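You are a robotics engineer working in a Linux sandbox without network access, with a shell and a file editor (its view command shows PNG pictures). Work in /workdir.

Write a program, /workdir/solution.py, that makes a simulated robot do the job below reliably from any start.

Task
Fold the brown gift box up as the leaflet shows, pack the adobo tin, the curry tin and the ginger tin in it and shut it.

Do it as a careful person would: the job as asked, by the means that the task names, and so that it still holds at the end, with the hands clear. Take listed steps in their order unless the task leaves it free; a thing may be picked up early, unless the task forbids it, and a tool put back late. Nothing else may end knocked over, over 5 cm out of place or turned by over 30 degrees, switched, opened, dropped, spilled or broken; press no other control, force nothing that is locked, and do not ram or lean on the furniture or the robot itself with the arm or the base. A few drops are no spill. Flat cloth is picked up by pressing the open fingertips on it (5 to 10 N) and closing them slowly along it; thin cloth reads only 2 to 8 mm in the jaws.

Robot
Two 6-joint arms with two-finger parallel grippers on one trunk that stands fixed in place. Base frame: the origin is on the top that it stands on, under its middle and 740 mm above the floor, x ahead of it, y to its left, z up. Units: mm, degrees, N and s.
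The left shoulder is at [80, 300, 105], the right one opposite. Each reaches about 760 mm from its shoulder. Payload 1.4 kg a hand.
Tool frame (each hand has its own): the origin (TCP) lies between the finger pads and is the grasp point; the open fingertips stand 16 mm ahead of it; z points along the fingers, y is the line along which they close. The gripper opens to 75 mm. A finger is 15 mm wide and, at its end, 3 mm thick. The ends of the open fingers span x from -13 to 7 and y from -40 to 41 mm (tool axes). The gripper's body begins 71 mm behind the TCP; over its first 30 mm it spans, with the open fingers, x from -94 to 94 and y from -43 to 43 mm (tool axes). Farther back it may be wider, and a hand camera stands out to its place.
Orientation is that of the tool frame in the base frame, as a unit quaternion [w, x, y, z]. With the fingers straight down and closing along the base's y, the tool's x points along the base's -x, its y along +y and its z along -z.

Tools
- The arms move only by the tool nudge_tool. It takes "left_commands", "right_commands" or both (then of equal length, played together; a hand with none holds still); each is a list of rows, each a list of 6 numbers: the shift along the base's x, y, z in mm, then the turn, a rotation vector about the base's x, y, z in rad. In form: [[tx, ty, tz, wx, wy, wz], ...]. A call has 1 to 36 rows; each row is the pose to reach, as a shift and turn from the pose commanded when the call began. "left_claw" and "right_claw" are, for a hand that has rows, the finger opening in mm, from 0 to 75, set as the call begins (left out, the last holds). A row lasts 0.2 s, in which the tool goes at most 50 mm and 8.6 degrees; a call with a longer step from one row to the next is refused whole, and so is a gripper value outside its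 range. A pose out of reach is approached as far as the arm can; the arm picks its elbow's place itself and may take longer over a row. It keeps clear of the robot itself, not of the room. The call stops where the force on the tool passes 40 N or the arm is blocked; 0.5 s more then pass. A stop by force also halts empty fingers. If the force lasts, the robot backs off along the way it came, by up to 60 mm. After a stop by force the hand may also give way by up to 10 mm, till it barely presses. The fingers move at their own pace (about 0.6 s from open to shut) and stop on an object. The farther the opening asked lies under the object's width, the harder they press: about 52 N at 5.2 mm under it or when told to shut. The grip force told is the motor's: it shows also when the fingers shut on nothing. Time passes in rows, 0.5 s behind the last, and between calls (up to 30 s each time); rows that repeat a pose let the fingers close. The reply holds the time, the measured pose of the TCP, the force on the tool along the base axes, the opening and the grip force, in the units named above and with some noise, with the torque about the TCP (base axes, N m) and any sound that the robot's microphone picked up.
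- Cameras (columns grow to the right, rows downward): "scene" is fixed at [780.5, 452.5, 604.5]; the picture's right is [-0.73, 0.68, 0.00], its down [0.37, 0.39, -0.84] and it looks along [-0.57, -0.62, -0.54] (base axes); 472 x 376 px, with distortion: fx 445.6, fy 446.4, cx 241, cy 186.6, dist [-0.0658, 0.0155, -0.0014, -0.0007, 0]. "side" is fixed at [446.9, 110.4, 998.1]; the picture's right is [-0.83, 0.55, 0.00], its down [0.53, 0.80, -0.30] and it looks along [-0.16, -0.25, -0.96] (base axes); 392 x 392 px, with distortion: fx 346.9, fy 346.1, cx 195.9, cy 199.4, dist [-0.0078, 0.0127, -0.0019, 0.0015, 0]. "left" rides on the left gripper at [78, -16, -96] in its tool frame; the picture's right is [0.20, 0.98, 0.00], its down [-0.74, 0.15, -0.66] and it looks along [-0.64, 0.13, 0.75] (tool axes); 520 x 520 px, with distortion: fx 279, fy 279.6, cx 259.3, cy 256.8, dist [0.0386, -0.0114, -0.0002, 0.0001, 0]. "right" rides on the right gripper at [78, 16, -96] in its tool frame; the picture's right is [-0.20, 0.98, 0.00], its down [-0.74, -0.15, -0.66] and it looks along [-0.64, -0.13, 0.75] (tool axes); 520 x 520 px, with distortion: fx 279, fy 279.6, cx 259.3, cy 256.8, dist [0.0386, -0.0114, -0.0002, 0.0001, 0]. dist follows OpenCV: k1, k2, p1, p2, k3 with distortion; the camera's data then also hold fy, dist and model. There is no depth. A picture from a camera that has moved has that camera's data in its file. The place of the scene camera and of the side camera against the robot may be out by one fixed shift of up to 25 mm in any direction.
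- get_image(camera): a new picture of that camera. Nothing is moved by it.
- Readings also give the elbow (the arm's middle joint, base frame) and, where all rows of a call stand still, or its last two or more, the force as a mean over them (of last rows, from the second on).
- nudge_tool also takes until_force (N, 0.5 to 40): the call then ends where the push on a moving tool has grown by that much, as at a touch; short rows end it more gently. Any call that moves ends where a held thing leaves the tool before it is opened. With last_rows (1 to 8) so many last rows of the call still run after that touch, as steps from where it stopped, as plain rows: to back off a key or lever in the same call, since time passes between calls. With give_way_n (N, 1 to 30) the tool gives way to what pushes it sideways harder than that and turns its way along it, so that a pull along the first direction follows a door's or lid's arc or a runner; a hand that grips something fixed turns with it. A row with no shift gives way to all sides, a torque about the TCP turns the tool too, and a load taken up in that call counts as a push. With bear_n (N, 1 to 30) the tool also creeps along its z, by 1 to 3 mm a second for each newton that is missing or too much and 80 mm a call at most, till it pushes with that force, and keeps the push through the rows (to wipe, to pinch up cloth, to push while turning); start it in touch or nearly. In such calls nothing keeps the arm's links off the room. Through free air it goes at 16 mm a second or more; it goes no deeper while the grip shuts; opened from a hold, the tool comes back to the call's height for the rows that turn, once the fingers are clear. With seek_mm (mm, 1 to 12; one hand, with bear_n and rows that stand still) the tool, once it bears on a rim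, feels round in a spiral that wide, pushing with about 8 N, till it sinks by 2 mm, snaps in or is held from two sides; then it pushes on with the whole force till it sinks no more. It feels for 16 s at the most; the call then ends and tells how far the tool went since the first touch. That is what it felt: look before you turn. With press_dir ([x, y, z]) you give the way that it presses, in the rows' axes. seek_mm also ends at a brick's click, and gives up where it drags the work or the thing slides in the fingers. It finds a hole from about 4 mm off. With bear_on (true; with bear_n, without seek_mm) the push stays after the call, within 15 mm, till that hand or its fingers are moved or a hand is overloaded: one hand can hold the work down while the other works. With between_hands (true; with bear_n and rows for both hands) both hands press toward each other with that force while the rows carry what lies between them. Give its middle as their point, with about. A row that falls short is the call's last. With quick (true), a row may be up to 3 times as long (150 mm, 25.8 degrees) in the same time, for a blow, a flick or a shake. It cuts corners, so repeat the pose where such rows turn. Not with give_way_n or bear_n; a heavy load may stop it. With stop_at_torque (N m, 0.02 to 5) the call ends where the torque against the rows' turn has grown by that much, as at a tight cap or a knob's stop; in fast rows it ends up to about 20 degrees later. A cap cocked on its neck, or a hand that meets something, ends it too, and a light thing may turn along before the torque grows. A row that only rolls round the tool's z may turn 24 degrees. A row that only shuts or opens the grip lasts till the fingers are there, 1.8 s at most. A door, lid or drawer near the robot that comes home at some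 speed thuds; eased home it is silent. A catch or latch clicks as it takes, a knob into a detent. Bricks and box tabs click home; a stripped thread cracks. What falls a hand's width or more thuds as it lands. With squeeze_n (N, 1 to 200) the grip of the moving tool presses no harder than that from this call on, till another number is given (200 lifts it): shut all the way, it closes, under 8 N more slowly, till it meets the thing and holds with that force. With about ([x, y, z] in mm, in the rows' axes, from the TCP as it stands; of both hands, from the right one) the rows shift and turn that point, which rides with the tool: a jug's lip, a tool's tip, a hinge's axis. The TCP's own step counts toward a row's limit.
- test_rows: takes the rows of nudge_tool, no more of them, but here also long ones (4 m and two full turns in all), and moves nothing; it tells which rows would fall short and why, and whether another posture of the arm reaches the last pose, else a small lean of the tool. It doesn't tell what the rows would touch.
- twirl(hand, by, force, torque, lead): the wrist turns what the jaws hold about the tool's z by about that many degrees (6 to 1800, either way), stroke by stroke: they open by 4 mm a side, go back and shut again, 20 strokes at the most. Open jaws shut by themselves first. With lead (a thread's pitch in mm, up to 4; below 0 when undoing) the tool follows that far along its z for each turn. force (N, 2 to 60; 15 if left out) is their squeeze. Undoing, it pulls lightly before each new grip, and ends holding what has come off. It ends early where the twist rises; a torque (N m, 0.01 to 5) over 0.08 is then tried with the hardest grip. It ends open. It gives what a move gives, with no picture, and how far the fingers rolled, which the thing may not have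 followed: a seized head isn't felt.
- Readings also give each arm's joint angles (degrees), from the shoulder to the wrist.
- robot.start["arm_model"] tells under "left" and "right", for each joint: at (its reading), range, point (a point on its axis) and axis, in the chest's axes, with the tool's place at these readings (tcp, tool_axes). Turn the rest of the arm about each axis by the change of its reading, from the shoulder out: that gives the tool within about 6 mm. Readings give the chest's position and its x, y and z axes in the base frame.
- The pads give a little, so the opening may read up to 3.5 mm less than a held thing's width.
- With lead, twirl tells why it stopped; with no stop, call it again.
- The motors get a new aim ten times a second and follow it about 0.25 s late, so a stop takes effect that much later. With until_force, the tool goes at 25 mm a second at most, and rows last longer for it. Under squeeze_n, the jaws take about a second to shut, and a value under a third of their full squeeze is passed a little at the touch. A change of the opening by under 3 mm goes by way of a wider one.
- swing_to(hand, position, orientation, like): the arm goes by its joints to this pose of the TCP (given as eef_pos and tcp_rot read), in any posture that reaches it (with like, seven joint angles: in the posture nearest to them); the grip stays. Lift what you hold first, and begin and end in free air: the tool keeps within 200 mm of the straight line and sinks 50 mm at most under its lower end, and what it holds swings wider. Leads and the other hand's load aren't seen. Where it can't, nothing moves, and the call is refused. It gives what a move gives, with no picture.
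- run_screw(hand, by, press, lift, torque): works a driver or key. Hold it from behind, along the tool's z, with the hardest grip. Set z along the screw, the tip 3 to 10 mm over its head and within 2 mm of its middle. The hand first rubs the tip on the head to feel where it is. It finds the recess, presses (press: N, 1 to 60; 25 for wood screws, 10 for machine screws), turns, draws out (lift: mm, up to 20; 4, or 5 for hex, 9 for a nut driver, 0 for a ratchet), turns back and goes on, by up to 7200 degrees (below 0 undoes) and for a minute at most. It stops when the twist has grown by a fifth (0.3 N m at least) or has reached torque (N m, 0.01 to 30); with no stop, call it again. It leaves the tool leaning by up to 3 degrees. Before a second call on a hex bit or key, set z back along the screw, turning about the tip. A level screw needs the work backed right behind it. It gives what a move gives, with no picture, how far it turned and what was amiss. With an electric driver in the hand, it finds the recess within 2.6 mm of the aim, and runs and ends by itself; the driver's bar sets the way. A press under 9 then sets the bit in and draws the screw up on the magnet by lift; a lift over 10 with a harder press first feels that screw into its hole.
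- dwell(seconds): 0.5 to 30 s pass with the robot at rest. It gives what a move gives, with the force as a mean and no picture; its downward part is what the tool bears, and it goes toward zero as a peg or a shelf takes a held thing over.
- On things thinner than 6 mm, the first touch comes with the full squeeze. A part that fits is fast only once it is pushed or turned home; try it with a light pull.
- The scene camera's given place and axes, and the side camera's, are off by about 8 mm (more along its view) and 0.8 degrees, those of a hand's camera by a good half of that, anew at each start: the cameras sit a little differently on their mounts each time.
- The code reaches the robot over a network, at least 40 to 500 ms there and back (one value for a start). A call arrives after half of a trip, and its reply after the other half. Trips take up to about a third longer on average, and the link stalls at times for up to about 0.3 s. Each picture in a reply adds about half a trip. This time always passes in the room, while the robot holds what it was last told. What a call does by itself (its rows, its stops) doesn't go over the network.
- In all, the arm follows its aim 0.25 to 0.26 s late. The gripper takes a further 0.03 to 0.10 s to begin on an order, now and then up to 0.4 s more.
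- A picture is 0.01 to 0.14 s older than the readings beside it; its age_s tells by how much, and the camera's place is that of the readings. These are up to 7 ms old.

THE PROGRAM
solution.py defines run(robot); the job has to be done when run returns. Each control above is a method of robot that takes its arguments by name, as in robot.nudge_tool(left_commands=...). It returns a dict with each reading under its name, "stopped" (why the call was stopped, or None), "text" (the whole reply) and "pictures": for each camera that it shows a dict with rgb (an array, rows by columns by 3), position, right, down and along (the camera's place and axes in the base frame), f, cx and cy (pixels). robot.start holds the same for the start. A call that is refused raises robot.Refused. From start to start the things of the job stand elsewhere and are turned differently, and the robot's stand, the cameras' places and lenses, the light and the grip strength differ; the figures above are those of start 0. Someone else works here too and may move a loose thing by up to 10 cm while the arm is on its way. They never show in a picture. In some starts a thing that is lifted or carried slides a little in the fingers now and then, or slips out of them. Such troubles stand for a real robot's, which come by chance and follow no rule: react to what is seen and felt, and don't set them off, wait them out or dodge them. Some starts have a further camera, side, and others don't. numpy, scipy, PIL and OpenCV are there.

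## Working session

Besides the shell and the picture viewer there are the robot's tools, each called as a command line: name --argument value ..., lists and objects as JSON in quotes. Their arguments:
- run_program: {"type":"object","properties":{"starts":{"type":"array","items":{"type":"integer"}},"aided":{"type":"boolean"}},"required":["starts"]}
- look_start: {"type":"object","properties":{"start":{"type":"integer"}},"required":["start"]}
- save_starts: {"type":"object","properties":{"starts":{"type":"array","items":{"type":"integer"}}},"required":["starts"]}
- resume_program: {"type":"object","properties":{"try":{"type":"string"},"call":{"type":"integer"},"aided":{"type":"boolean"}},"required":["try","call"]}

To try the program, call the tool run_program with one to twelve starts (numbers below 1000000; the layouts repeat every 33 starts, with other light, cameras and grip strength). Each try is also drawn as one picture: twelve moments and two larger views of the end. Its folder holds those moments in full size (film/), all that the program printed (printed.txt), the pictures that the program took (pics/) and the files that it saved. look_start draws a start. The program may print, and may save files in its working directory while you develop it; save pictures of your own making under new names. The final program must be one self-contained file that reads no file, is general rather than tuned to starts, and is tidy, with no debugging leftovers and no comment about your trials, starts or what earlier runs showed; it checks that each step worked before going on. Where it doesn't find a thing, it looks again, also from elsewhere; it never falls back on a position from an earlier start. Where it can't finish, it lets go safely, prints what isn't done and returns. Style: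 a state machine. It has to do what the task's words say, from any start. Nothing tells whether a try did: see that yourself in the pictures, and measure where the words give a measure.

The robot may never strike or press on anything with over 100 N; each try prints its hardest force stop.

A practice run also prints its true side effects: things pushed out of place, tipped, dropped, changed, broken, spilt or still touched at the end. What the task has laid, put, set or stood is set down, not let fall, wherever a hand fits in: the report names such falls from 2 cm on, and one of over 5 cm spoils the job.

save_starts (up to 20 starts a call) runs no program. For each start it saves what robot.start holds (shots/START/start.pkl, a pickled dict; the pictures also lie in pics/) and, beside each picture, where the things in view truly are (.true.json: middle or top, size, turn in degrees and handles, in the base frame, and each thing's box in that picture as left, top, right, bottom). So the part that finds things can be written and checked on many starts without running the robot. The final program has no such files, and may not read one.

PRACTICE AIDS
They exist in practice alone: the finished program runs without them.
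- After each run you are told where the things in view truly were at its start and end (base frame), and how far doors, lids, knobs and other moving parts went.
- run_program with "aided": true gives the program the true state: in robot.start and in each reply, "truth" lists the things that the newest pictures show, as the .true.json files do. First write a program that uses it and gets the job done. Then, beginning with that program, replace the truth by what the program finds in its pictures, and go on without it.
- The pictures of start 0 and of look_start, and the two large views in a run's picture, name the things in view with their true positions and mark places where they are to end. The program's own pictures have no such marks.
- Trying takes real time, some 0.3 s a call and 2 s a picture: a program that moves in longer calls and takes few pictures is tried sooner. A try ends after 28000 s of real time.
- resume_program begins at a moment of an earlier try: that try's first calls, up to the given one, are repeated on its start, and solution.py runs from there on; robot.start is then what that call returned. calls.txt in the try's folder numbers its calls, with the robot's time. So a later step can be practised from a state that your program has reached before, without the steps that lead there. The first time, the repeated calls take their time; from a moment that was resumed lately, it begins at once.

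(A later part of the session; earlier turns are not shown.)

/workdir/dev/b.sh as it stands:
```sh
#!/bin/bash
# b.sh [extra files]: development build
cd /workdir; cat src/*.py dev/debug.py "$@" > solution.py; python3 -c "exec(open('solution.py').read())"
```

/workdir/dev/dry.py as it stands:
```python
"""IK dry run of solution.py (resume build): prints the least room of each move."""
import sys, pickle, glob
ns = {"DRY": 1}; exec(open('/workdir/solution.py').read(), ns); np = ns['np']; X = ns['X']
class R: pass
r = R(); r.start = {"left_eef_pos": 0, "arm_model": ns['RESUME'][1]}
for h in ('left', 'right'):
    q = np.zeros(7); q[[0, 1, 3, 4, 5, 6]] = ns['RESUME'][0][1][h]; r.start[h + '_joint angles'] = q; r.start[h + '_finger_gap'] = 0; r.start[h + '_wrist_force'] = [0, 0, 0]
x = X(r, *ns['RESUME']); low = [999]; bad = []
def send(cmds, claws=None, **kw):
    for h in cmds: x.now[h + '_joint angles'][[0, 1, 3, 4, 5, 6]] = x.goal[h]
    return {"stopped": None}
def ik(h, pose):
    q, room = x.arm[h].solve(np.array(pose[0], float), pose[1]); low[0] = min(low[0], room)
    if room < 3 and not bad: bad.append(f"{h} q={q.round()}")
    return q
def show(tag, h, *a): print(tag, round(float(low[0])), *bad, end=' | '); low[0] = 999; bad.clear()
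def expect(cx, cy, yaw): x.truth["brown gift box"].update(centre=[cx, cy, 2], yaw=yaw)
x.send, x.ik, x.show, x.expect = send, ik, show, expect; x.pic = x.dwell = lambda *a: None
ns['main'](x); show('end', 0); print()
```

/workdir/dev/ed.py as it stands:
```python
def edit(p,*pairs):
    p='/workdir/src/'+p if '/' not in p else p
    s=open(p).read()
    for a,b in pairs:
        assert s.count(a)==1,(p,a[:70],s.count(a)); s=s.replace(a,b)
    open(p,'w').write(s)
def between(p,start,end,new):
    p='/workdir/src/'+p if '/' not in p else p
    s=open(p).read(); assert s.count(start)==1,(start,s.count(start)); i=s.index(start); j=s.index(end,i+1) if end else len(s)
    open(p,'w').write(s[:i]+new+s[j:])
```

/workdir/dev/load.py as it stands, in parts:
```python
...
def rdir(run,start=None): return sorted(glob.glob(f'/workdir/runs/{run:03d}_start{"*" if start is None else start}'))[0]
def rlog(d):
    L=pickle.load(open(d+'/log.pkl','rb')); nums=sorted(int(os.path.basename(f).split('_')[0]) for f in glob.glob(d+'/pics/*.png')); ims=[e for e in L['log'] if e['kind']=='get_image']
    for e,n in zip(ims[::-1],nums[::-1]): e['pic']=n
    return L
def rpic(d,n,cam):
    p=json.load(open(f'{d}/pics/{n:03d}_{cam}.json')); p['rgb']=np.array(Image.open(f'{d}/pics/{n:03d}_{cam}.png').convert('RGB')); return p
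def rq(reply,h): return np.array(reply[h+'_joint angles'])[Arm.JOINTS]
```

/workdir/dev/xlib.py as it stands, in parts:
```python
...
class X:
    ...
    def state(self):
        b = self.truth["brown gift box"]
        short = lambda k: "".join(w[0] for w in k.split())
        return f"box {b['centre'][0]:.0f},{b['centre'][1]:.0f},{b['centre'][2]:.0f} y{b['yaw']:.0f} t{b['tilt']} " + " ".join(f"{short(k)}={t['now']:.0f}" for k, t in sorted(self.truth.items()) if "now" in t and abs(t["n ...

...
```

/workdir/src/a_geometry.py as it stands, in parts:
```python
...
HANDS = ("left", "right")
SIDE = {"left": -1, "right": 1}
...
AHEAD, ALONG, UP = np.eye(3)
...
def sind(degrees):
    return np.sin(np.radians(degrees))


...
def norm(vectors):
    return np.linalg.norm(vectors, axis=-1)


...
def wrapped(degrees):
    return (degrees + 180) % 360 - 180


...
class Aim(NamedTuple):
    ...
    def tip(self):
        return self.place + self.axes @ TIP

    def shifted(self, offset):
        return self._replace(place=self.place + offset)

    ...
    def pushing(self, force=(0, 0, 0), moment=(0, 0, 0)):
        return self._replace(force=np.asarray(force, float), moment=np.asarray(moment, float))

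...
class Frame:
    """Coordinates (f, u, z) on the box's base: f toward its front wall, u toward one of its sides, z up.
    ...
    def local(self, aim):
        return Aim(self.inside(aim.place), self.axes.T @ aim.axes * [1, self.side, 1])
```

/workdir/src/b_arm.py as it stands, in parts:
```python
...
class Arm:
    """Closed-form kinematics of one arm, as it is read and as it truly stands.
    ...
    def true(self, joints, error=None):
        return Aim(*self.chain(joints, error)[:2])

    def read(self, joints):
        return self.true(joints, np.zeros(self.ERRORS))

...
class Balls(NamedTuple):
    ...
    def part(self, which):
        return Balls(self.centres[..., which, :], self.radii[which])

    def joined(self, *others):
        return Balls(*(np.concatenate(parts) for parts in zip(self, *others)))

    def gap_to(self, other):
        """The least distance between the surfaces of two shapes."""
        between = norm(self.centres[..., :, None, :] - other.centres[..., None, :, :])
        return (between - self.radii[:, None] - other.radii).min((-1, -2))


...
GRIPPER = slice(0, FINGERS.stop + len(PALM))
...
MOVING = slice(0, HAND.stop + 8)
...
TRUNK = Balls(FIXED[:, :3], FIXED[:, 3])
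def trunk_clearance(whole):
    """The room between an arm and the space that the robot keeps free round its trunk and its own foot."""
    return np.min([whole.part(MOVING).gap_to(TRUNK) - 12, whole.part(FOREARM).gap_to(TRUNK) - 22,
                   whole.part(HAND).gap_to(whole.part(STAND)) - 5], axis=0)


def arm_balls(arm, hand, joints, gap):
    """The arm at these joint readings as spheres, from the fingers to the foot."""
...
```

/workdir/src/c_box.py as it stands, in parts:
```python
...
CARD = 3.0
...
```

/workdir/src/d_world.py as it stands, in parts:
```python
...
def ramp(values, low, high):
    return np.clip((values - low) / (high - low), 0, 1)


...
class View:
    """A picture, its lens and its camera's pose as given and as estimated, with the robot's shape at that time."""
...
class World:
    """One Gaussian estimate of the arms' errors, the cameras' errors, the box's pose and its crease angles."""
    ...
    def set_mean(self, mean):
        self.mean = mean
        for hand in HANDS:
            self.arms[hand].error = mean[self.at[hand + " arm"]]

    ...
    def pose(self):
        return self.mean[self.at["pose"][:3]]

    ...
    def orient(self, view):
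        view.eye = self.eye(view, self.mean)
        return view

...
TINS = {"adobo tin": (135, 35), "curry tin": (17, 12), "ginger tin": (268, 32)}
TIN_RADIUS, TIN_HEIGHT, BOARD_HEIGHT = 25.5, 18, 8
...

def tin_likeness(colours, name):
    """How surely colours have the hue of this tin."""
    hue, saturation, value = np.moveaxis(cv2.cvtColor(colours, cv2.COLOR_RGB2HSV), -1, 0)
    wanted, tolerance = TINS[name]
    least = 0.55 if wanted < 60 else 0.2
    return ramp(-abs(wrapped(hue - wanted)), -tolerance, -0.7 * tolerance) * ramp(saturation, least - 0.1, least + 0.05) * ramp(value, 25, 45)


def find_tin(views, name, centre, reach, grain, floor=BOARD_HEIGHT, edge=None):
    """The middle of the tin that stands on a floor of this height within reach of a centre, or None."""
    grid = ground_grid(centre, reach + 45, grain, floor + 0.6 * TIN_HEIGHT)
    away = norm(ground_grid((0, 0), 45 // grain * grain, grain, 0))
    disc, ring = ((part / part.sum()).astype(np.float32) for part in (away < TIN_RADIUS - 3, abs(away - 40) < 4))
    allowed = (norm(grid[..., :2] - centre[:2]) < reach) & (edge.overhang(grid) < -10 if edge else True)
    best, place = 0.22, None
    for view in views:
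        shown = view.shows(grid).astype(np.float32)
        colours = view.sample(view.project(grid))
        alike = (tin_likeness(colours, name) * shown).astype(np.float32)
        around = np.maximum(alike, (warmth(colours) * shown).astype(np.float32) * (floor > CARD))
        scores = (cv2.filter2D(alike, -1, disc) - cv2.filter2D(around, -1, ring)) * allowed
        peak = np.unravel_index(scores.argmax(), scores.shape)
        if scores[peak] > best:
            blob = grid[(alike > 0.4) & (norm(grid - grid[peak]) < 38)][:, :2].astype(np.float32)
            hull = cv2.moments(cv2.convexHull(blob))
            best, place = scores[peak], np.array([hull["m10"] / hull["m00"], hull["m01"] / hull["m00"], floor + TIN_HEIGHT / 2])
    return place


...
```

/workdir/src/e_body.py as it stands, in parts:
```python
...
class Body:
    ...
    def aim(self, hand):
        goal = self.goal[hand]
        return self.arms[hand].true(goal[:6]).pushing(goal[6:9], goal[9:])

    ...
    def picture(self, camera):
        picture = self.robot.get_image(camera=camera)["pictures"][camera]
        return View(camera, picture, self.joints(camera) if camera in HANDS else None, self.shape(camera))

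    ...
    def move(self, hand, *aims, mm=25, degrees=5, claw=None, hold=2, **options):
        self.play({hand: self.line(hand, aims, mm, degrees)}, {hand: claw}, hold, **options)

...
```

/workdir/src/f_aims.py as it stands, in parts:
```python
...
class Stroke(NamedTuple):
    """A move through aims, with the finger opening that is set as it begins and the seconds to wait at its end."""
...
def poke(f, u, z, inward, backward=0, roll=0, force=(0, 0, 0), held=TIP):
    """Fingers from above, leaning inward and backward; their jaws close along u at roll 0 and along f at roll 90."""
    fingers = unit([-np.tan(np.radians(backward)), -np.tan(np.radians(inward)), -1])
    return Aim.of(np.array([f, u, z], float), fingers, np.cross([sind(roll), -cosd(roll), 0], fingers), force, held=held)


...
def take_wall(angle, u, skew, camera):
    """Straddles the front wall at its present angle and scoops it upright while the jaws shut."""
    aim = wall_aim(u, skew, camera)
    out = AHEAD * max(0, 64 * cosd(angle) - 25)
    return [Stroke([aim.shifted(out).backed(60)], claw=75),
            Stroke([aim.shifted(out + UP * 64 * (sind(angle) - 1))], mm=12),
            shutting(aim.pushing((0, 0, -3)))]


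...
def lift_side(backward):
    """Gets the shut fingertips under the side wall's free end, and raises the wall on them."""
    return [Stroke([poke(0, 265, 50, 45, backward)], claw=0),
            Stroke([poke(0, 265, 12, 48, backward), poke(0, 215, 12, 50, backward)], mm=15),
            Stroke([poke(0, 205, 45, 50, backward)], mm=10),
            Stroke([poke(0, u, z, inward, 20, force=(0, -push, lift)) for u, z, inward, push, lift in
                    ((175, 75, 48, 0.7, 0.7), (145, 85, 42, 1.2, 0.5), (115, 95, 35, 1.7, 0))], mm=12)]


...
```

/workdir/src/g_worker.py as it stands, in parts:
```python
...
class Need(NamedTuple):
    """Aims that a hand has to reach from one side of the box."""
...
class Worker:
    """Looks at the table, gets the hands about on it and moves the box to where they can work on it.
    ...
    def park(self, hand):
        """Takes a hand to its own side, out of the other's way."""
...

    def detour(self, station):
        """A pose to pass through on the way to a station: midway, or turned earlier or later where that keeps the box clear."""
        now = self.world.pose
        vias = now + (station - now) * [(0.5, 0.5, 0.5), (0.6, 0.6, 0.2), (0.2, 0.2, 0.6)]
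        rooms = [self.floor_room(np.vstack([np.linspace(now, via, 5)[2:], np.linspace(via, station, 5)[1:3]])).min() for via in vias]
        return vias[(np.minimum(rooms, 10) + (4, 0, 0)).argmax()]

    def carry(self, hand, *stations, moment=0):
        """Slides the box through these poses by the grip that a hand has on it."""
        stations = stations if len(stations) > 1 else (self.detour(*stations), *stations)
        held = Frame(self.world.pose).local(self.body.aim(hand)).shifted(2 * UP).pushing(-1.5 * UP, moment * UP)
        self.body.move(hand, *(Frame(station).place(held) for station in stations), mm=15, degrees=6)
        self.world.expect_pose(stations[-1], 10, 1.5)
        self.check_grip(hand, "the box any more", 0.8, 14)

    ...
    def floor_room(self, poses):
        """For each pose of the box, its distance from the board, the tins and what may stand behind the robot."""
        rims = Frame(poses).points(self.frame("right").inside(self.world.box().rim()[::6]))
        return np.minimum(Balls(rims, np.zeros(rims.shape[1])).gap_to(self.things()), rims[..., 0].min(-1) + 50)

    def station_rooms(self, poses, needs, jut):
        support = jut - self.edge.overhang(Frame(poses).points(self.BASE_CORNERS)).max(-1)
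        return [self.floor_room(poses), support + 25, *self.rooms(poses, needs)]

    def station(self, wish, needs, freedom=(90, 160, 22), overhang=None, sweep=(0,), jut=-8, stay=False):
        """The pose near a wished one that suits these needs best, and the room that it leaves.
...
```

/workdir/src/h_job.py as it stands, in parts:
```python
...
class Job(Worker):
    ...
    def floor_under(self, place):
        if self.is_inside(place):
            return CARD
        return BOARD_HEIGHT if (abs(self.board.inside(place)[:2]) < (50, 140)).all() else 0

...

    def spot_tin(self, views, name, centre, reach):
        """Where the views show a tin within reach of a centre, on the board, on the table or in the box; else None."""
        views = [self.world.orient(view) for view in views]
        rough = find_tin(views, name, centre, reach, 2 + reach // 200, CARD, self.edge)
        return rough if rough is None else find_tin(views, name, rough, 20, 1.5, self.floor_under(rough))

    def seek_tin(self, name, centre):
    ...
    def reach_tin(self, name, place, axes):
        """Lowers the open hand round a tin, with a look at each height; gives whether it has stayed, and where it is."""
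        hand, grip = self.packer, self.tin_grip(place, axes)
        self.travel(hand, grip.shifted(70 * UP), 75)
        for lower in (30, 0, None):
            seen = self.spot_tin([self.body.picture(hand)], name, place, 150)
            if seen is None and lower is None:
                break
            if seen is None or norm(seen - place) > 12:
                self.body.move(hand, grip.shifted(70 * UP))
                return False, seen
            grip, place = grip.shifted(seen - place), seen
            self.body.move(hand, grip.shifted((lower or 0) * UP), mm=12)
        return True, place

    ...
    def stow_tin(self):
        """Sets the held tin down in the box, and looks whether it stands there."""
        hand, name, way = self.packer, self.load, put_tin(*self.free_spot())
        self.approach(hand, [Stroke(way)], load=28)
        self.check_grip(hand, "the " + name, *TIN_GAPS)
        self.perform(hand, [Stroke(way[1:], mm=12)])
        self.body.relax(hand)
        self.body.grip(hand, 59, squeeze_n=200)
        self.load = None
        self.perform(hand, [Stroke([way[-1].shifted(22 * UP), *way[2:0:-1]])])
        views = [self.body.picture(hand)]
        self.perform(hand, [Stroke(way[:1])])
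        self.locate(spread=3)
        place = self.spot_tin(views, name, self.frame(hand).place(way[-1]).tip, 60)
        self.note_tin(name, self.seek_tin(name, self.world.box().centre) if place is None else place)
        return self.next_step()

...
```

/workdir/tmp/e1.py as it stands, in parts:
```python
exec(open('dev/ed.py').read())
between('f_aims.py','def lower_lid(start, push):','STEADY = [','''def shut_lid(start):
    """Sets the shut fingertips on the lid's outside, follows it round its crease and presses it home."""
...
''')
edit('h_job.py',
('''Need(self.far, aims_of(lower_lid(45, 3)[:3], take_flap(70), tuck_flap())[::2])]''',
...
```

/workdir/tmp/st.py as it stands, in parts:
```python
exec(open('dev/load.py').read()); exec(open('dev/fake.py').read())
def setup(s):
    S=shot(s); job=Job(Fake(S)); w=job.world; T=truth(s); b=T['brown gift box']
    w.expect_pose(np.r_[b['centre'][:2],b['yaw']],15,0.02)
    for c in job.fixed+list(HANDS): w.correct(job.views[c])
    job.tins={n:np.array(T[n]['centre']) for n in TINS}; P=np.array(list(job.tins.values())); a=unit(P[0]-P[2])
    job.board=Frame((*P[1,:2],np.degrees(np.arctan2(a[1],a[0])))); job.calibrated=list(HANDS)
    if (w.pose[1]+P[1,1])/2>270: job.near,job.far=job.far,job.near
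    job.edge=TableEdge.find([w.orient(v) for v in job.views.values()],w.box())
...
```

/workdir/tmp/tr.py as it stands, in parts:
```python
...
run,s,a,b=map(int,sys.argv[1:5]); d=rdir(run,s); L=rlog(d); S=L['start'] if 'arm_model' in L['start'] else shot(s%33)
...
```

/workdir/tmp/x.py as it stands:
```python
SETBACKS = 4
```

```bash
cd /workdir && python3 - <<'EOF'
exec(open('dev/ed.py').read())
edit('d_world.py',
('''def tin_likeness(colours, name):
    """How surely colours have the hue of this tin."""
''','''def tin_likeness(colours, name, glare):
    """How surely colours have the hue of this tin, if glare has paled them by this factor."""
'''),
('''    return ramp(-abs(wrapped(hue - wanted)), -tolerance, -0.7 * tolerance) * ramp(saturation, least - 0.1, least + 0.05) * ramp(value, 25, 45)
''','''    strong = ramp(saturation * glare, least - 0.1, least + 0.05) * ramp(value, 25 * glare, 45 * glare)
    return ramp(-abs(wrapped(hue - wanted)), -tolerance, -0.7 * tolerance) * strong
'''),
('floor=BOARD_HEIGHT, edge=None):','floor=BOARD_HEIGHT, edge=None, glare=1):'),
('tin_likeness(colours, name) * shown','tin_likeness(colours, name, glare) * shown'))
EOF
cat > tmp/q5.py <<'EOF'
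exec(open('dev/load.py').read())
import re
for d in sorted(sum((glob.glob(f'runs/{int(r):03d}_*') for r in sys.argv[1:]),[])):
    L=rlog(d); S=L['start']; st=[(int(a),b) for a,b in re.findall(r'== (\d+) (\w+)',open(d+'/notes.txt').read())]
    arms={h:Arm(S['arm_model'][h],np.array(S['chest position'])) for h in HANDS}; w=World(arms); last=None; out=[]; TT={}
    for e in L['log']:
        if e['kind']!='get_image': last=e['reply']
        TT.update({t['name']:t for t in e['reply'].get('truth') or []})
        if e['kind']=='get_image' and e['args']['camera']=='left' and [b for a,b in st if a<e['n']][-1]=='fetch_tin':
            w.set_mean(e['mean']); q=rq(last,'left'); tip=arms['left'].true(q).tip
            v=w.orient(View('left',rpic(d,e['pic'],'left'),q,TRUNK.joined(arm_balls(arms['left'],'left',q,75).part(GRIPPER))))
            near=min(TINS,key=lambda n:norm(np.array(TT[n]['centre'])[:2]-tip[:2])); c=np.array(TT[near]['centre'])
            if norm(c[:2]-tip[:2])>30 or len(out)>11: continue
            t=f"{near[0]}{tip[2]:.0f}:"
            for g in (1,2,3.5):
                r=find_tin([v],near,c,150,2,CARD,None,g); p=r if r is None else find_tin([v],near,r,20,1.5,8,None,g)
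                t+=' -' if p is None else f" {(p-c)[0]:.0f},{(p-c)[1]:.0f}"
            for n in TINS:
                if n!=near:
                    for g in (2,3.5):
                        r=find_tin([v],n,c,150,2,CARD,None,g)
                        if r is not None and norm(r[:2]-TT[n]['centre'][:2])>25: t+=f" FALSE{n[0]}{g}"
            out.append(t)
    print(d[5:],' | '.join(out))
EOF
python3 tmp/q5.py 95
```

```text
095_start0 a84: -3,-5 -3,-5 2,-7 | a43: -3,-6 -3,-7 - | a13: -2,-8 -1,-8 - | c85: -5,-4 -5,-3 -5,-4 | c85: -6,-5 -6,-5 -5,-5 | c44: -5,-5 -5,-5 -5,-6 | c14: -4,-7 -4,-7 -4,-7 | g76: -6,-4 -6,-4 -5,-6 | g78: -6,-2 -5,-2 -4,-4 | g76: -5,-4 -5,-4 -4,-6 | g84: -5,-3 -5,-3 -4,-5 | g53: -5,-4 -4,-4 -3,-5
095_start1 a84: 5,-4 5,-4 8,-6 | a41: 6,-7 6,-7 9,-11 | a12: 9,-9 12,-13 - FALSEc2 FALSEc3.5 | c84: 1,-2 2,-2 2,-2 | c43: 3,-1 4,-2 3,-1 | c13: 5,-4 5,-4 5,-3 | g85: 1,-2 1,-2 1,-2 | g41: 3,-2 2,-2 2,-1 | g13: 3,-3 3,-3 2,-3
095_start12 a85: 4,2 -5,4 -8,6 | a44: - 2,2 -8,6 | a83: 6,2 -4,5 -7,6 | a43: - 5,2 -6,6 | a84: 3,2 -5,4 -9,5 | a44: - 2,2 -7,6 | a83: 4,2 -4,4 -7,6 | a45: - 1,3 -8,6 | a84: 6,2 -4,4 -7,6 | a44: - 3,3 -7,6 | a84: 8,-1 -2,2 -6,3 | a43: - 5,1 -6,4
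095_start2 a78: 19,-2 19,-1 23,-2 FALSEc2 FALSEc3.5 | a37: 21,-2 22,-2 27,-3 FALSEc2 FALSEc3.5 | a13: 21,-1 29,-2 32,-3 FALSEc2 FALSEc3.5 | c79: 18,-2 18,-2 18,-2 FALSEg2 FALSEg3.5 | c38: 20,-2 20,-2 20,-2 FALSEg2 FALSEg3.5 | c12: 21,-2 22,-2 23,-2 FALSEg2 FALSEg3.5 | g80: 17,-3 17,-3 18,-3 | g37: 19,-3 19,-3 23,-4 | g11: 21,-4 21,-4 -
095_start24 a85: -4,4 -2,6 -0,7 | a43: -2,4 -0,7 - FALSEc3.5 | a13: -3,0 2,11 - FALSEc2 FALSEc3.5 | c84: -5,1 -4,2 -3,4 | c42: -4,1 -3,2 -1,4 | c12: -6,1 -2,4 -0,10 | g83: -6,2 -6,3 -5,6 | g42: -6,3 -5,5 - | g12: -6,4 -5,7 -
095_start29 a83: -13,1 -13,3 -13,6 | a43: -12,2 -12,5 -12,7 | a15: -13,3 -14,8 - | c84: -12,3 -12,4 -11,6 | c43: -13,3 -12,4 -11,7 FALSEg2 FALSEg3.5 | c14: -12,5 -12,6 -12,8 FALSEg2 FALSEg3.5 | g83: -14,5 -13,6 -12,8 | g42: -14,6 -13,6 -11,10 | g13: -13,7 -13,7 - | g71: -14,1 -13,2 -12,3 FALSEc2 FALSEc3.5 | g30: -15,-0 -13,2 -12,3 FALSEc2 FALSEc3.5 | g9: -15,-1 -14,2 -14,5 FALSEc2 FALSEc3.5
095_start31 a78: 15,8 16,10 16,12 FALSEc2 FALSEc3.5 | a42: 16,9 18,12 19,15 FALSEc2 FALSEc3.5 | a14: 15,10 18,18 21,21 FALSEc2 FALSEc3.5 | c83: 14,4 15,4 15,4 | c42: 15,4 16,5 16,5 FALSEg2 FALSEg3.5 | c13: 15,5 16,7 16,7 FALSEg2 FALSEg3.5 | g82: 15,2 15,2 16,4 | g42: 15,2 15,3 16,5 | g12: 16,4 16,6 16,11
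095_start7 a85: 5,-2 7,-2 10,-2 | a45: 6,-3 8,-3 11,-3 | a13: 7,-5 14,-6 17,-8 | c85: 2,-4 2,-5 2,-4 | c43: 2,-6 2,-6 2,-5 | c13: 2,-7 2,-8 2,-6 | g85: 1,-4 1,-4 -0,-6 | g43: 1,-5 1,-5 -1,-6 | g13: 1,-6 0,-6 0,-7
```

```bash
cd /workdir && python3 - <<'EOF'
exec(open('dev/ed.py').read())
edit('h_job.py',
('''    def spot_tin(self, views, name, centre, reach):''','''    def spot_tin(self, views, name, centre, reach, glare=1):'''),
('''        rough = find_tin(views, name, centre, reach, 2 + reach // 200, CARD, self.edge)
        return rough if rough is None else find_tin(views, name, rough, 20, 1.5, self.floor_under(rough))
''','''        rough = find_tin(views, name, centre, reach, 2 + reach // 200, CARD, self.edge, glare)
        return rough if rough is None else find_tin(views, name, rough, 20, 1.5, self.floor_under(rough), glare=glare)
'''),
('''            seen = self.spot_tin([self.body.picture(hand)], name, place, 150)
            if seen is None and lower is None:
                break
''','''            views = [self.body.picture(hand)]
            seen = self.spot_tin(views, name, place, 150)
            if seen is None:
                seen = self.spot_tin(views, name, place, 15, glare=2) if lower else place
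'''))
EOF
sed -n 10,52p runs/095_start7/notes.txt | cut -c1-200
```

```text
   station [ 335. -256.   93.] room 25
76 L 329,-241,90 e-2,-4,-0 fr=30/31
== 76 turn_round
   STOP 83 stopped in row 2 (right hand): the force on the tool passed its limit at 40 N (the readings are from after the stop); the commande
TROUBLE stopped in row 2 (right hand): the force on the tool passed its limit at 40 N (the readings are from after the stop); the commanded pose is now the me @ turn_round hold_front take do perform m
== 83 recover
94 L 322,-240,90 e-2,-4,-1
== 94 turn_round
   station [ 342. -217.  -73.] room 23
111 L 340,-215,287 e-1,-4,-1 fr=89/90
== 111 raise_back
125 L 343,-225,287 e-2,-5,-0 fr=52/54 ba=96/94
== 125 crease_back
139 L 346,-225,287 e-3,-4,-1 ba=89 lbe=-21/-21 rbe=-23/-21
== 139 fold_ears
   station [ 303. -266.  -95.] room 25
   unseen lbe
156 L 307,-269,265 e-3,-3,-0 fr=85/88 ba=87/83
173 L 310,-270,263 e-3,-3,-1 ba=76/76 lfe=92/93 lbe=94/93
== 173 roll_side
   !! 207 heard: click, click
   STOP 212 stopped in row 13 (left hand): the arm was blocked; the commanded pose is now the measured one
221 L 312,-264,263 e-3,-5,-1 ba=88/88 lbe=85/90 lo=90/90 lt=89/93 li=90/87
== 221 fold_ears
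   station [ 347. -120.  -97.] room 25
236 L 350,-119,263 e-1,-5,-1
   unseen rfe
   unseen rfe
257 L 355,-119,264 e-1,-7,-1 rfe=92/92 rbe=98/95
== 257 roll_side
   STOP 261 stopped in row 7 (right hand): the force on the tool passed its limit at 40 N (the readings are from after the stop); the commande
TROUBLE stopped in row 7 (right hand): the force on the tool passed its limit at 40 N (the readings are from after the stop); the commanded pose is now the me @ roll_side raise_side perform move play 
== 261 recover
276 L 354,-112,264 e-1,-4,-1
== 276 roll_side
   station [ 340. -119.  -98.] room 25
291 L 344,-118,263 e0,-5,-1
   STOP 295 stopped in row 7 (right hand): the force on the tool passed its limit at 40 N (the readings are from after the stop); the commande
TROUBLE stopped in row 7 (right hand): the force on the tool passed its limit at 40 N (the readings are from after the stop); the commanded pose is now the me @ roll_side raise_side perform move play 
== 295 recover
   unseen b l
312 L 343,-115,263 e-1,-4,-1
== 312 roll_side
```

```bash
cd /workdir && python3 tmp/tr.py 95 7 77 83 | grep -v pic; python3 tmp/tr.py 95 7 95 102 | grep -v pic;  python3 tmp/tr.py 95 7 257 262 | grep -v pic;  python3 tmp/tr.py 95 7 291 296 | grep -v pic; python3 tmp/tr.py 95 7 326 336 | grep -v pic; python3 - <<'EOF'
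exec(open('/workdir/dev/load.py').read())
d=rdir(95,7); L=rlog(d); S=L['start']
arms={h:Arm(S['arm_model'][h],np.array(S['chest position'])) for h in HANDS}; w=World(arms)
for e in L['log']:
    if e['n'] in (82,83,260,261,294,295):
        r=e['reply']; w.set_mean(e['mean']); q=rq(r,'right'); b=arm_balls(arms['right'],'right',q,r['right_finger_gap']).part(MOVING)
        z=b.centres[:,2]-b.radii
        print(e['n'],e['kind'],q.round(),'F',r['right_wrist_force'],'T',r['right_wrist_torque'],'low',z.argmin(),z.min().round(),b.centres[z.argmin()].round(),'trunk',trunk_clearance(arm_balls(arms['right'],'right',q,0)).round(), 'other',b.gap_to(arm_balls(arms['left'],'left',rq(r,'left'),10)).round())
        if 'right_commands' in e['args']: print('    cmd',e['sent'][0]['right'].round(), len(e['args']['right_commands']), np.array(e['args']['right_commands'])[:8,:3].round().tolist())
EOF
grep -E "hardest|force" runs/095_start7/printed.txt | head
```

```text
77 r tip[92 37 94] off[-2  2 -2] rot[0 1 0] gap74.8<75  
81 r tip[92 37 94] off[-2  2 -2] rot[0 1 0] gap74.8<75  
82 r tip[90 36  4] off[-4  1  0] rot[0 1 0] gap74.8  
83 r tip[89 36 12] off[ 25   1 -24] rot[0 1 0] gap46.3<0 stopped in row 2 (right hand): the force on the tool passed  
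95 l tip[ -37 -571  130] off[-4 -1  0] rot[0 1 0] gap75.0  
96 r tip[93 40 90] off[-1  5 -6] rot[0 0 1] gap75.1<75  
100 r tip[93 39 90] off[-1  4 -6] rot[0 0 0] gap75.1<75  
101 r tip[90 37  3] off[-5  2 -1] rot[0 1 0] gap75.1  
102 r tip[58 33 23] off[ -6  -2 -13] rot[-1  2  1] gap2.0<0  
258 r tip[  0 268  45] off[ 0  3 -5] rot[0 0 0] gap0.0<0  
260 l tip[ 22 104  20] off[-2  2  2] rot[1 0 0] gap8.6  
261 r tip[  4 242   9] off[ 3 27 -3] rot[ 0  0 -1] gap0.0 stopped in row 7 (right hand): the force on the tool passed  
262 r tip[  4 244   9] off[ 0  1 -1] rot[0 0 0] gap0.0  
292 r tip[  1 273  45] off[ 1  8 -5] rot[1 0 0] gap0.0<0  
294 l tip[ 17 103  24] off[-4  1  2] rot[0 1 0] gap8.5  
295 r tip[  4 250  10] off[ 4 35 -2] rot[ 1 -1  0] gap0.0 stopped in row 7 (right hand): the force on the tool passed  
296 r tip[  5 250   9] off[0 0 0] rot[0 0 0] gap0.0  
326 r tip[-26 199  81] off[ 1  5 -5] rot[1 0 0] gap74.6<75  
328 r tip[ -2 270  46] off[-2  5 -4] rot[1 1 0] gap0.0<0  
330 l tip[ 13 104  23] off[0 1 1] rot[0 0 0] gap8.7  
331 r tip[  2 220   7] off[ 2  5 -5] rot[1 0 0] gap0.0  
332 l tip[15 98 21] off[ 2 -1 -1] rot[-1 -1  0] gap8.7 r tip[ -2 213  40] off[-2  8 -5] rot[2 1 0] gap0.0  
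333 r tip[  1 116  95] off[1 1 0] rot[0 0 1] gap0.0  
334 r tip[ -6 134  97] off[ 2  2 -1] rot[ 0 -1  1] gap60.5<60  
335 r tip[ 1 93 58] off[ 3  8 -5] rot[ 2 -1  1] gap60.5  
336 r tip[ 1 90 38] off[ 2  4 -4] rot[ 1 -1  1] gap50.5<50  
82 nudge_tool [ 22.  28.  94.  56.  88. -69.] F [0.9, 0.4, 3.8] T [-0.08, 0.15, -0.03] low 9 2.0 [ 458. -204.    8.] trunk 164.0 other 397.0
    cmd [ 21.  26.  76.  76.  87. -69.] 10 [[-2.0, -0.0, -19.0], [-2.0, -0.0, -31.0], [-3.0, -0.0, -43.0], [-3.0, -0.0, -54.0], [-4.0, -0.0, -66.0], [-4.0, -0.0, -77.0], [-4.0, -0.0, -89.0], [-5.0, -1.0, -100.0]]
83 nudge_tool [ 22.  27.  94.  57.  88. -69.] F [-1.1, 0.3, 1.9] T [-0.03, 0.07, -0.07] low 9 10.0 [ 442. -204.   16.] trunk 164.0 other 395.0
    cmd [ 22.  29.  95.  55.  87. -69.] 12 [[-6.0, -1.0, 15.0], [-11.0, -1.0, 19.0], [-15.0, -1.0, 22.0], [-19.0, -0.0, 25.0], [-23.0, -0.0, 28.0], [-27.0, -0.0, 31.0], [-31.0, -0.0, 34.0], [-35.0, 0.0, 38.0]]
260 nudge_tool [-41.  16. 111.  62.  41. -52.] F [0.0, 0.9, 0.9] T [-0.07, 0.09, -0.03] low 9 42.0 [ 330. -389.   48.] trunk 99.0 other 324.0
261 nudge_tool [-39.  20. 118.  54.  37. -51.] F [-0.4, 2.0, -0.1] T [0.11, 0.0, -0.08] low 9 6.0 [ 328. -364.   12.] trunk 83.0 other 307.0
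    cmd [-41.  16. 111.  62.  40. -51.] 9 [[-0.0, 0.0, -13.0], [-1.0, 0.0, -26.0], [-1.0, 0.0, -39.0], [2.0, 15.0, -31.0], [3.0, 28.0, -31.0], [4.0, 41.0, -31.0], [5.0, 54.0, -30.0], [5.0, 54.0, -30.0]]
294 nudge_tool [-44.  13. 115.  62.  42. -53.] F [0.9, -0.2, 1.6] T [0.01, 0.12, -0.02] low 9 42.0 [ 308. -393.   48.] trunk 81.0 other 328.0
295 nudge_tool [-42.  18. 120.  56.  39. -54.] F [-0.9, 3.6, 0.4] T [0.11, 0.0, -0.03] low 9 7.0 [ 307. -370.   13.] trunk 65.0 other 313.0
    cmd [-44.  12. 116.  62.  40. -52.] 9 [[-0.0, -0.0, -13.0], [-1.0, -0.0, -26.0], [-1.0, -0.0, -39.0], [3.0, 15.0, -32.0], [4.0, 28.0, -32.0], [5.0, 40.0, -32.0], [7.0, 53.0, -31.0], [7.0, 53.0, -31.0]]
turn_round: stopped in row 2 (right hand): the force on the tool passed its limit at 40 N (the readings are from after the stop); the commanded pose is now the measured one
roll_side: stopped in row 7 (right hand): the force on the tool passed its limit at 40 N (the readings are from after the stop); the commanded pose is now the measured one
roll_side: stopped in row 7 (right hand): the force on the tool passed its limit at 40 N (the readings are from after the stop); the commanded pose is now the measured one
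```

```bash
cd /workdir && cat > tmp/q6.py <<'EOF'
exec(open('dev/load.py').read())
import re
for d in sorted(sum((glob.glob(f'runs/{int(r):03d}_*') for r in sys.argv[1:]),[])):
    L=rlog(d); S=L['start']; st=[(int(a),b) for a,b in re.findall(r'== (\d+) (\w+)',open(d+'/notes.txt').read())]
    arms={h:Arm(S['arm_model'][h],np.array(S['chest position'])) for h in HANDS}; w=World(arms); out=[]; prev=None
    for e in L['log']:
        if e['kind']!='nudge_tool': continue
        w.set_mean(e['mean']); r=e['reply']
        for h in HANDS:
            if h+'_commands' in e['args'] and [b for a,b in st if a<e['n']][-1]=='roll_side':
                F=Frame(w.pose,SIDE[h]); g=F.local(arms[h].true(e['sent'][1][h][:6])); p=F.local(arms[h].true(rq(r,h)))
                if abs(g.tip[1]-215)<2 and g.tip[2]<25:
                    T={t['name']:t for t in prev.get('truth') or []}; B=T.get('brown gift box',{}); I=T.get(f'brown gift box {h} inner wall',{})
                    out.append(f"{e['n']}{h[0]} z{p.tip[2]:.0f} tilt{B.get('tilt')} inner z{(I.get('centre') or [0,0,0])[2]:.0f}")
        prev=r
    print(d[5:],' | '.join(out))
EOF
python3 tmp/q6.py 94 95
```

```text
094_start0 337l z3 tilt7 inner z45
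094_start1 174l z11 tilt8 inner z50 | 299r z8 tilt8 inner z46
094_start16 161r z11 tilt7 inner z48 | 285l z9 tilt8 inner z47
094_start2 164l z11 tilt8 inner z53 | 241r z9 tilt8 inner z46
094_start24 179l z12 tilt7 inner z48 | 424r z12 tilt8 inner z46
094_start29 178r z10 tilt5 inner z34 | 220r z7 tilt5 inner z35 | 280l z10 tilt8 inner z47
094_start31 162r z11 tilt7 inner z44 | 234l z9 tilt8 inner z49
094_start7 166l z5 tilt8 inner z56 | 208l z10 tilt7 inner z48 | 279r z8 tilt7 inner z43
095_start0 178l z9 tilt6 inner z39 | 247r z10 tilt8 inner z47
095_start1 162l z11 tilt7 inner z45 | 233r z9 tilt8 inner z48
095_start12 165r z9 tilt7 inner z45 | 230l z12 tilt8 inner z47
095_start2 175l z11 tilt8 inner z55 | 244r z9 tilt8 inner z43
095_start24 163l z10 tilt7 inner z43 | 232r z9 tilt8 inner z47
095_start29 163r z12 tilt6 inner z41 | 228l z11 tilt7 inner z52
095_start31 162r z11 tilt6 inner z42 | 228l z11 tilt8 inner z48
095_start7 182l z8 tilt6 inner z40 | 261r z9 tilt8 inner z48 | 295r z10 tilt9 inner z50 | 331r z7 tilt9 inner z50
```

```bash
cd /workdir && python3 - <<'EOF'
exec(open('dev/ed.py').read())
edit('f_aims.py',
('''            Stroke([aim.shifted(out + UP * 64 * (sind(angle) - 1))], mm=12),''','''            Stroke([aim.shifted(out + UP * max(-24, 64 * (sind(angle) - 1)))], mm=12),'''),
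('''poke(0, 265, 12, 48, backward), poke(0, 215, 12, 50, backward)''','''poke(0, 265, 20, 48, backward), poke(0, 215, 20, 50, backward)'''))
between('g_worker.py','    def detour(','        self.body.move(hand, *(Frame(station)','''    def detour(self, hand, held, station):
        """A pose to pass through on the way to a station, so that the box keeps clear of things and the hand within its reach."""
        now = self.world.pose
        scatter = np.minimum(norm((station - now) * [1, 1, 3]) / 2, 90) * np.array([1, 1, 0.35])
        aside = self.random.uniform(-1, 1, (120, 3)) * scatter * (np.arange(120)[:, None] > 0)
        vias = (now + station) / 2 + aside
        ways = np.concatenate([np.linspace(now, vias, 6)[1:], np.linspace(vias, station, 5)[1:-1]])
        floors = np.minimum([self.floor_room(poses) for poses in ways], 30)
        reach = np.minimum(self.station_rooms(vias, [Need(hand, [held], 1)], 30), 15).min(0)
        return vias[(floors.min(0) + floors.mean(0) + 2 * reach - norm(aside * [1, 1, 2]) / 10).argmax()]

    def carry(self, hand, *stations, moment=0):
        """Slides the box through these poses by the grip that a hand has on it."""
        held = Frame(self.world.pose).local(self.body.aim(hand)).shifted(2 * UP).pushing(-1.5 * UP, moment * UP)
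        stations = stations if len(stations) > 1 else (self.detour(hand, held, *stations), *stations)
''')
EOF
cat > tmp/dry3.py <<'EOF'
src=open('tmp/dry.py').read()
head,tail=src.split('for s in map(int')
exec(head)
_c=Worker.detour
def _d(self,hand,held,station):
    now=self.world.pose.copy(); t=time.process_time(); via=_c(self,hand,held,station); t=time.process_time()-t
    f=lambda v:self.floor_room(np.vstack([np.linspace(now,v,10)[1:],np.linspace(v,station,10)])).min()
    old=max(f(now+(station-now)*k) for k in np.array([(0.5, 0.5, 0.5), (0.6, 0.6, 0.2), (0.2, 0.2, 0.6)]))
    if min(old,f(via))<25: OUT.append(f"{j.state[:6]} {self.floor_room(now[None])[0]:.0f}>{old:.0f}|{f(via):.0f}>{self.floor_room(station[None])[0]:.0f} ({t:.1f}s)")
    return via
Worker.detour=_d
for s in map(int,sys.argv[1:]):
    j=setup(s); j.camera_side=SIDE[j.near]; j.state='drag_to_edge'; ROOMS=[]; LEAN={}; OUT=[]
    try:
        for h in HANDS: j.park(h)
        while j.state!='raise_back': j.state=getattr(j,j.state)()
        out='ok'
    except Trouble as e: out=f"{j.state} {e}"
    print(s,out,OUT,[r for r in ROOMS if r[:4]=='ear_'][-1:])
EOF
(timeout 560 python3 tmp/dry3.py 0 1 2 3 4 6 7 8 10 11 13 > tmp/o1 & timeout 560 python3 tmp/dry3.py 17 19 21 22 23 24 26 27 30 15 5 31 > tmp/o2; wait); cat tmp/o1 tmp/o2
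```

```text
0 ok ['lift_e 15>-10|4>7 (0.1s)', 'bend_f 7>8|10>28 (0.1s)'] ['ear_9']
1 ok ['lift_e 45>19|19>19 (0.1s)', 'bend_f 19>22|25>37 (0.1s)', 'turn_r 37>24|24>24 (0.1s)'] ['ear_25']
2 ok [] ['ear_25']
3 ok [] ['ear_17']
4 ok ['lift_e 26>24|27>27 (0.1s)'] ['ear_25']
6 ok [] ['ear_21']
7 ok ['lift_e 24>21|25>25 (0.1s)', 'turn_r 46>21|21>21 (0.1s)'] ['ear_25']
8 ok [] ['ear_25']
10 ok ['lift_e 25>21|27>27 (0.1s)'] ['ear_22']
11 ok ['turn_r 41>24|24>24 (0.1s)'] ['ear_25']
13 ok ['lift_e 28>13|13>13 (0.1s)', 'bend_f 13>17|22>52 (0.1s)', 'turn_r 52>23|23>23 (0.1s)', 'turn_r 130>25|25>25 (0.1s)'] ['ear_25']
17 ok ['lift_e 18>2|24>27 (0.1s)', 'turn_r 122>23|23>23 (0.1s)'] ['ear_11']
19 ok [] ['ear_25']
21 ok ['lift_e 42>20|20>20 (0.1s)', 'bend_f 20>23|26>40 (0.1s)', 'turn_r 40>19|19>19 (0.1s)', 'turn_r 125>24|24>24 (0.1s)'] ['ear_25']
22 ok ['lift_e 20>8|9>9 (0.1s)', 'bend_f 9>12|16>40 (0.1s)', 'turn_r 40>19|19>19 (0.1s)', 'turn_r 106>9|9>9 (0.1s)'] ['ear_19']
23 ok [] ['ear_25']
24 ok ['lift_e 24>20|26>27 (0.1s)'] ['ear_25']
26 ok [] ['ear_25']
27 ok ['lift_e -10>-11|-11>-9 (0.1s)', 'bend_f -9>-11|-10>15 (0.1s)', 'turn_r 15>20|24>112 (0.1s)', 'turn_r 102>-0|-0>-0 (0.1s)'] ['ear_-78']
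30 ok ['lift_e 17>4|7>7 (0.1s)', 'bend_f 7>9|13>45 (0.1s)', 'turn_r 117>19|19>19 (0.1s)'] ['ear_16']
15 ok ['lift_e -44>-33|-24>22 (0.1s)', 'bend_f 22>18|20>20 (0.1s)', 'turn_r 20>9|9>9 (0.1s)'] ['ear_-86']
5 ok [] ['ear_25']
31 ok [] ['ear_25']
```

```bash
cd /workdir
echo "SETBACKS = 5" > tmp/x.py; (timeout 300 python3 tmp/dry.py 12 > tmp/o1 & timeout 300 python3 tmp/dry.py 0 > tmp/o2; wait); cat tmp/o1 tmp/o2; dev/b.sh tmp/x.py; cp -r src bak/src_2225
```

```text
12 ok  {}
0 ok regr7 {}
```

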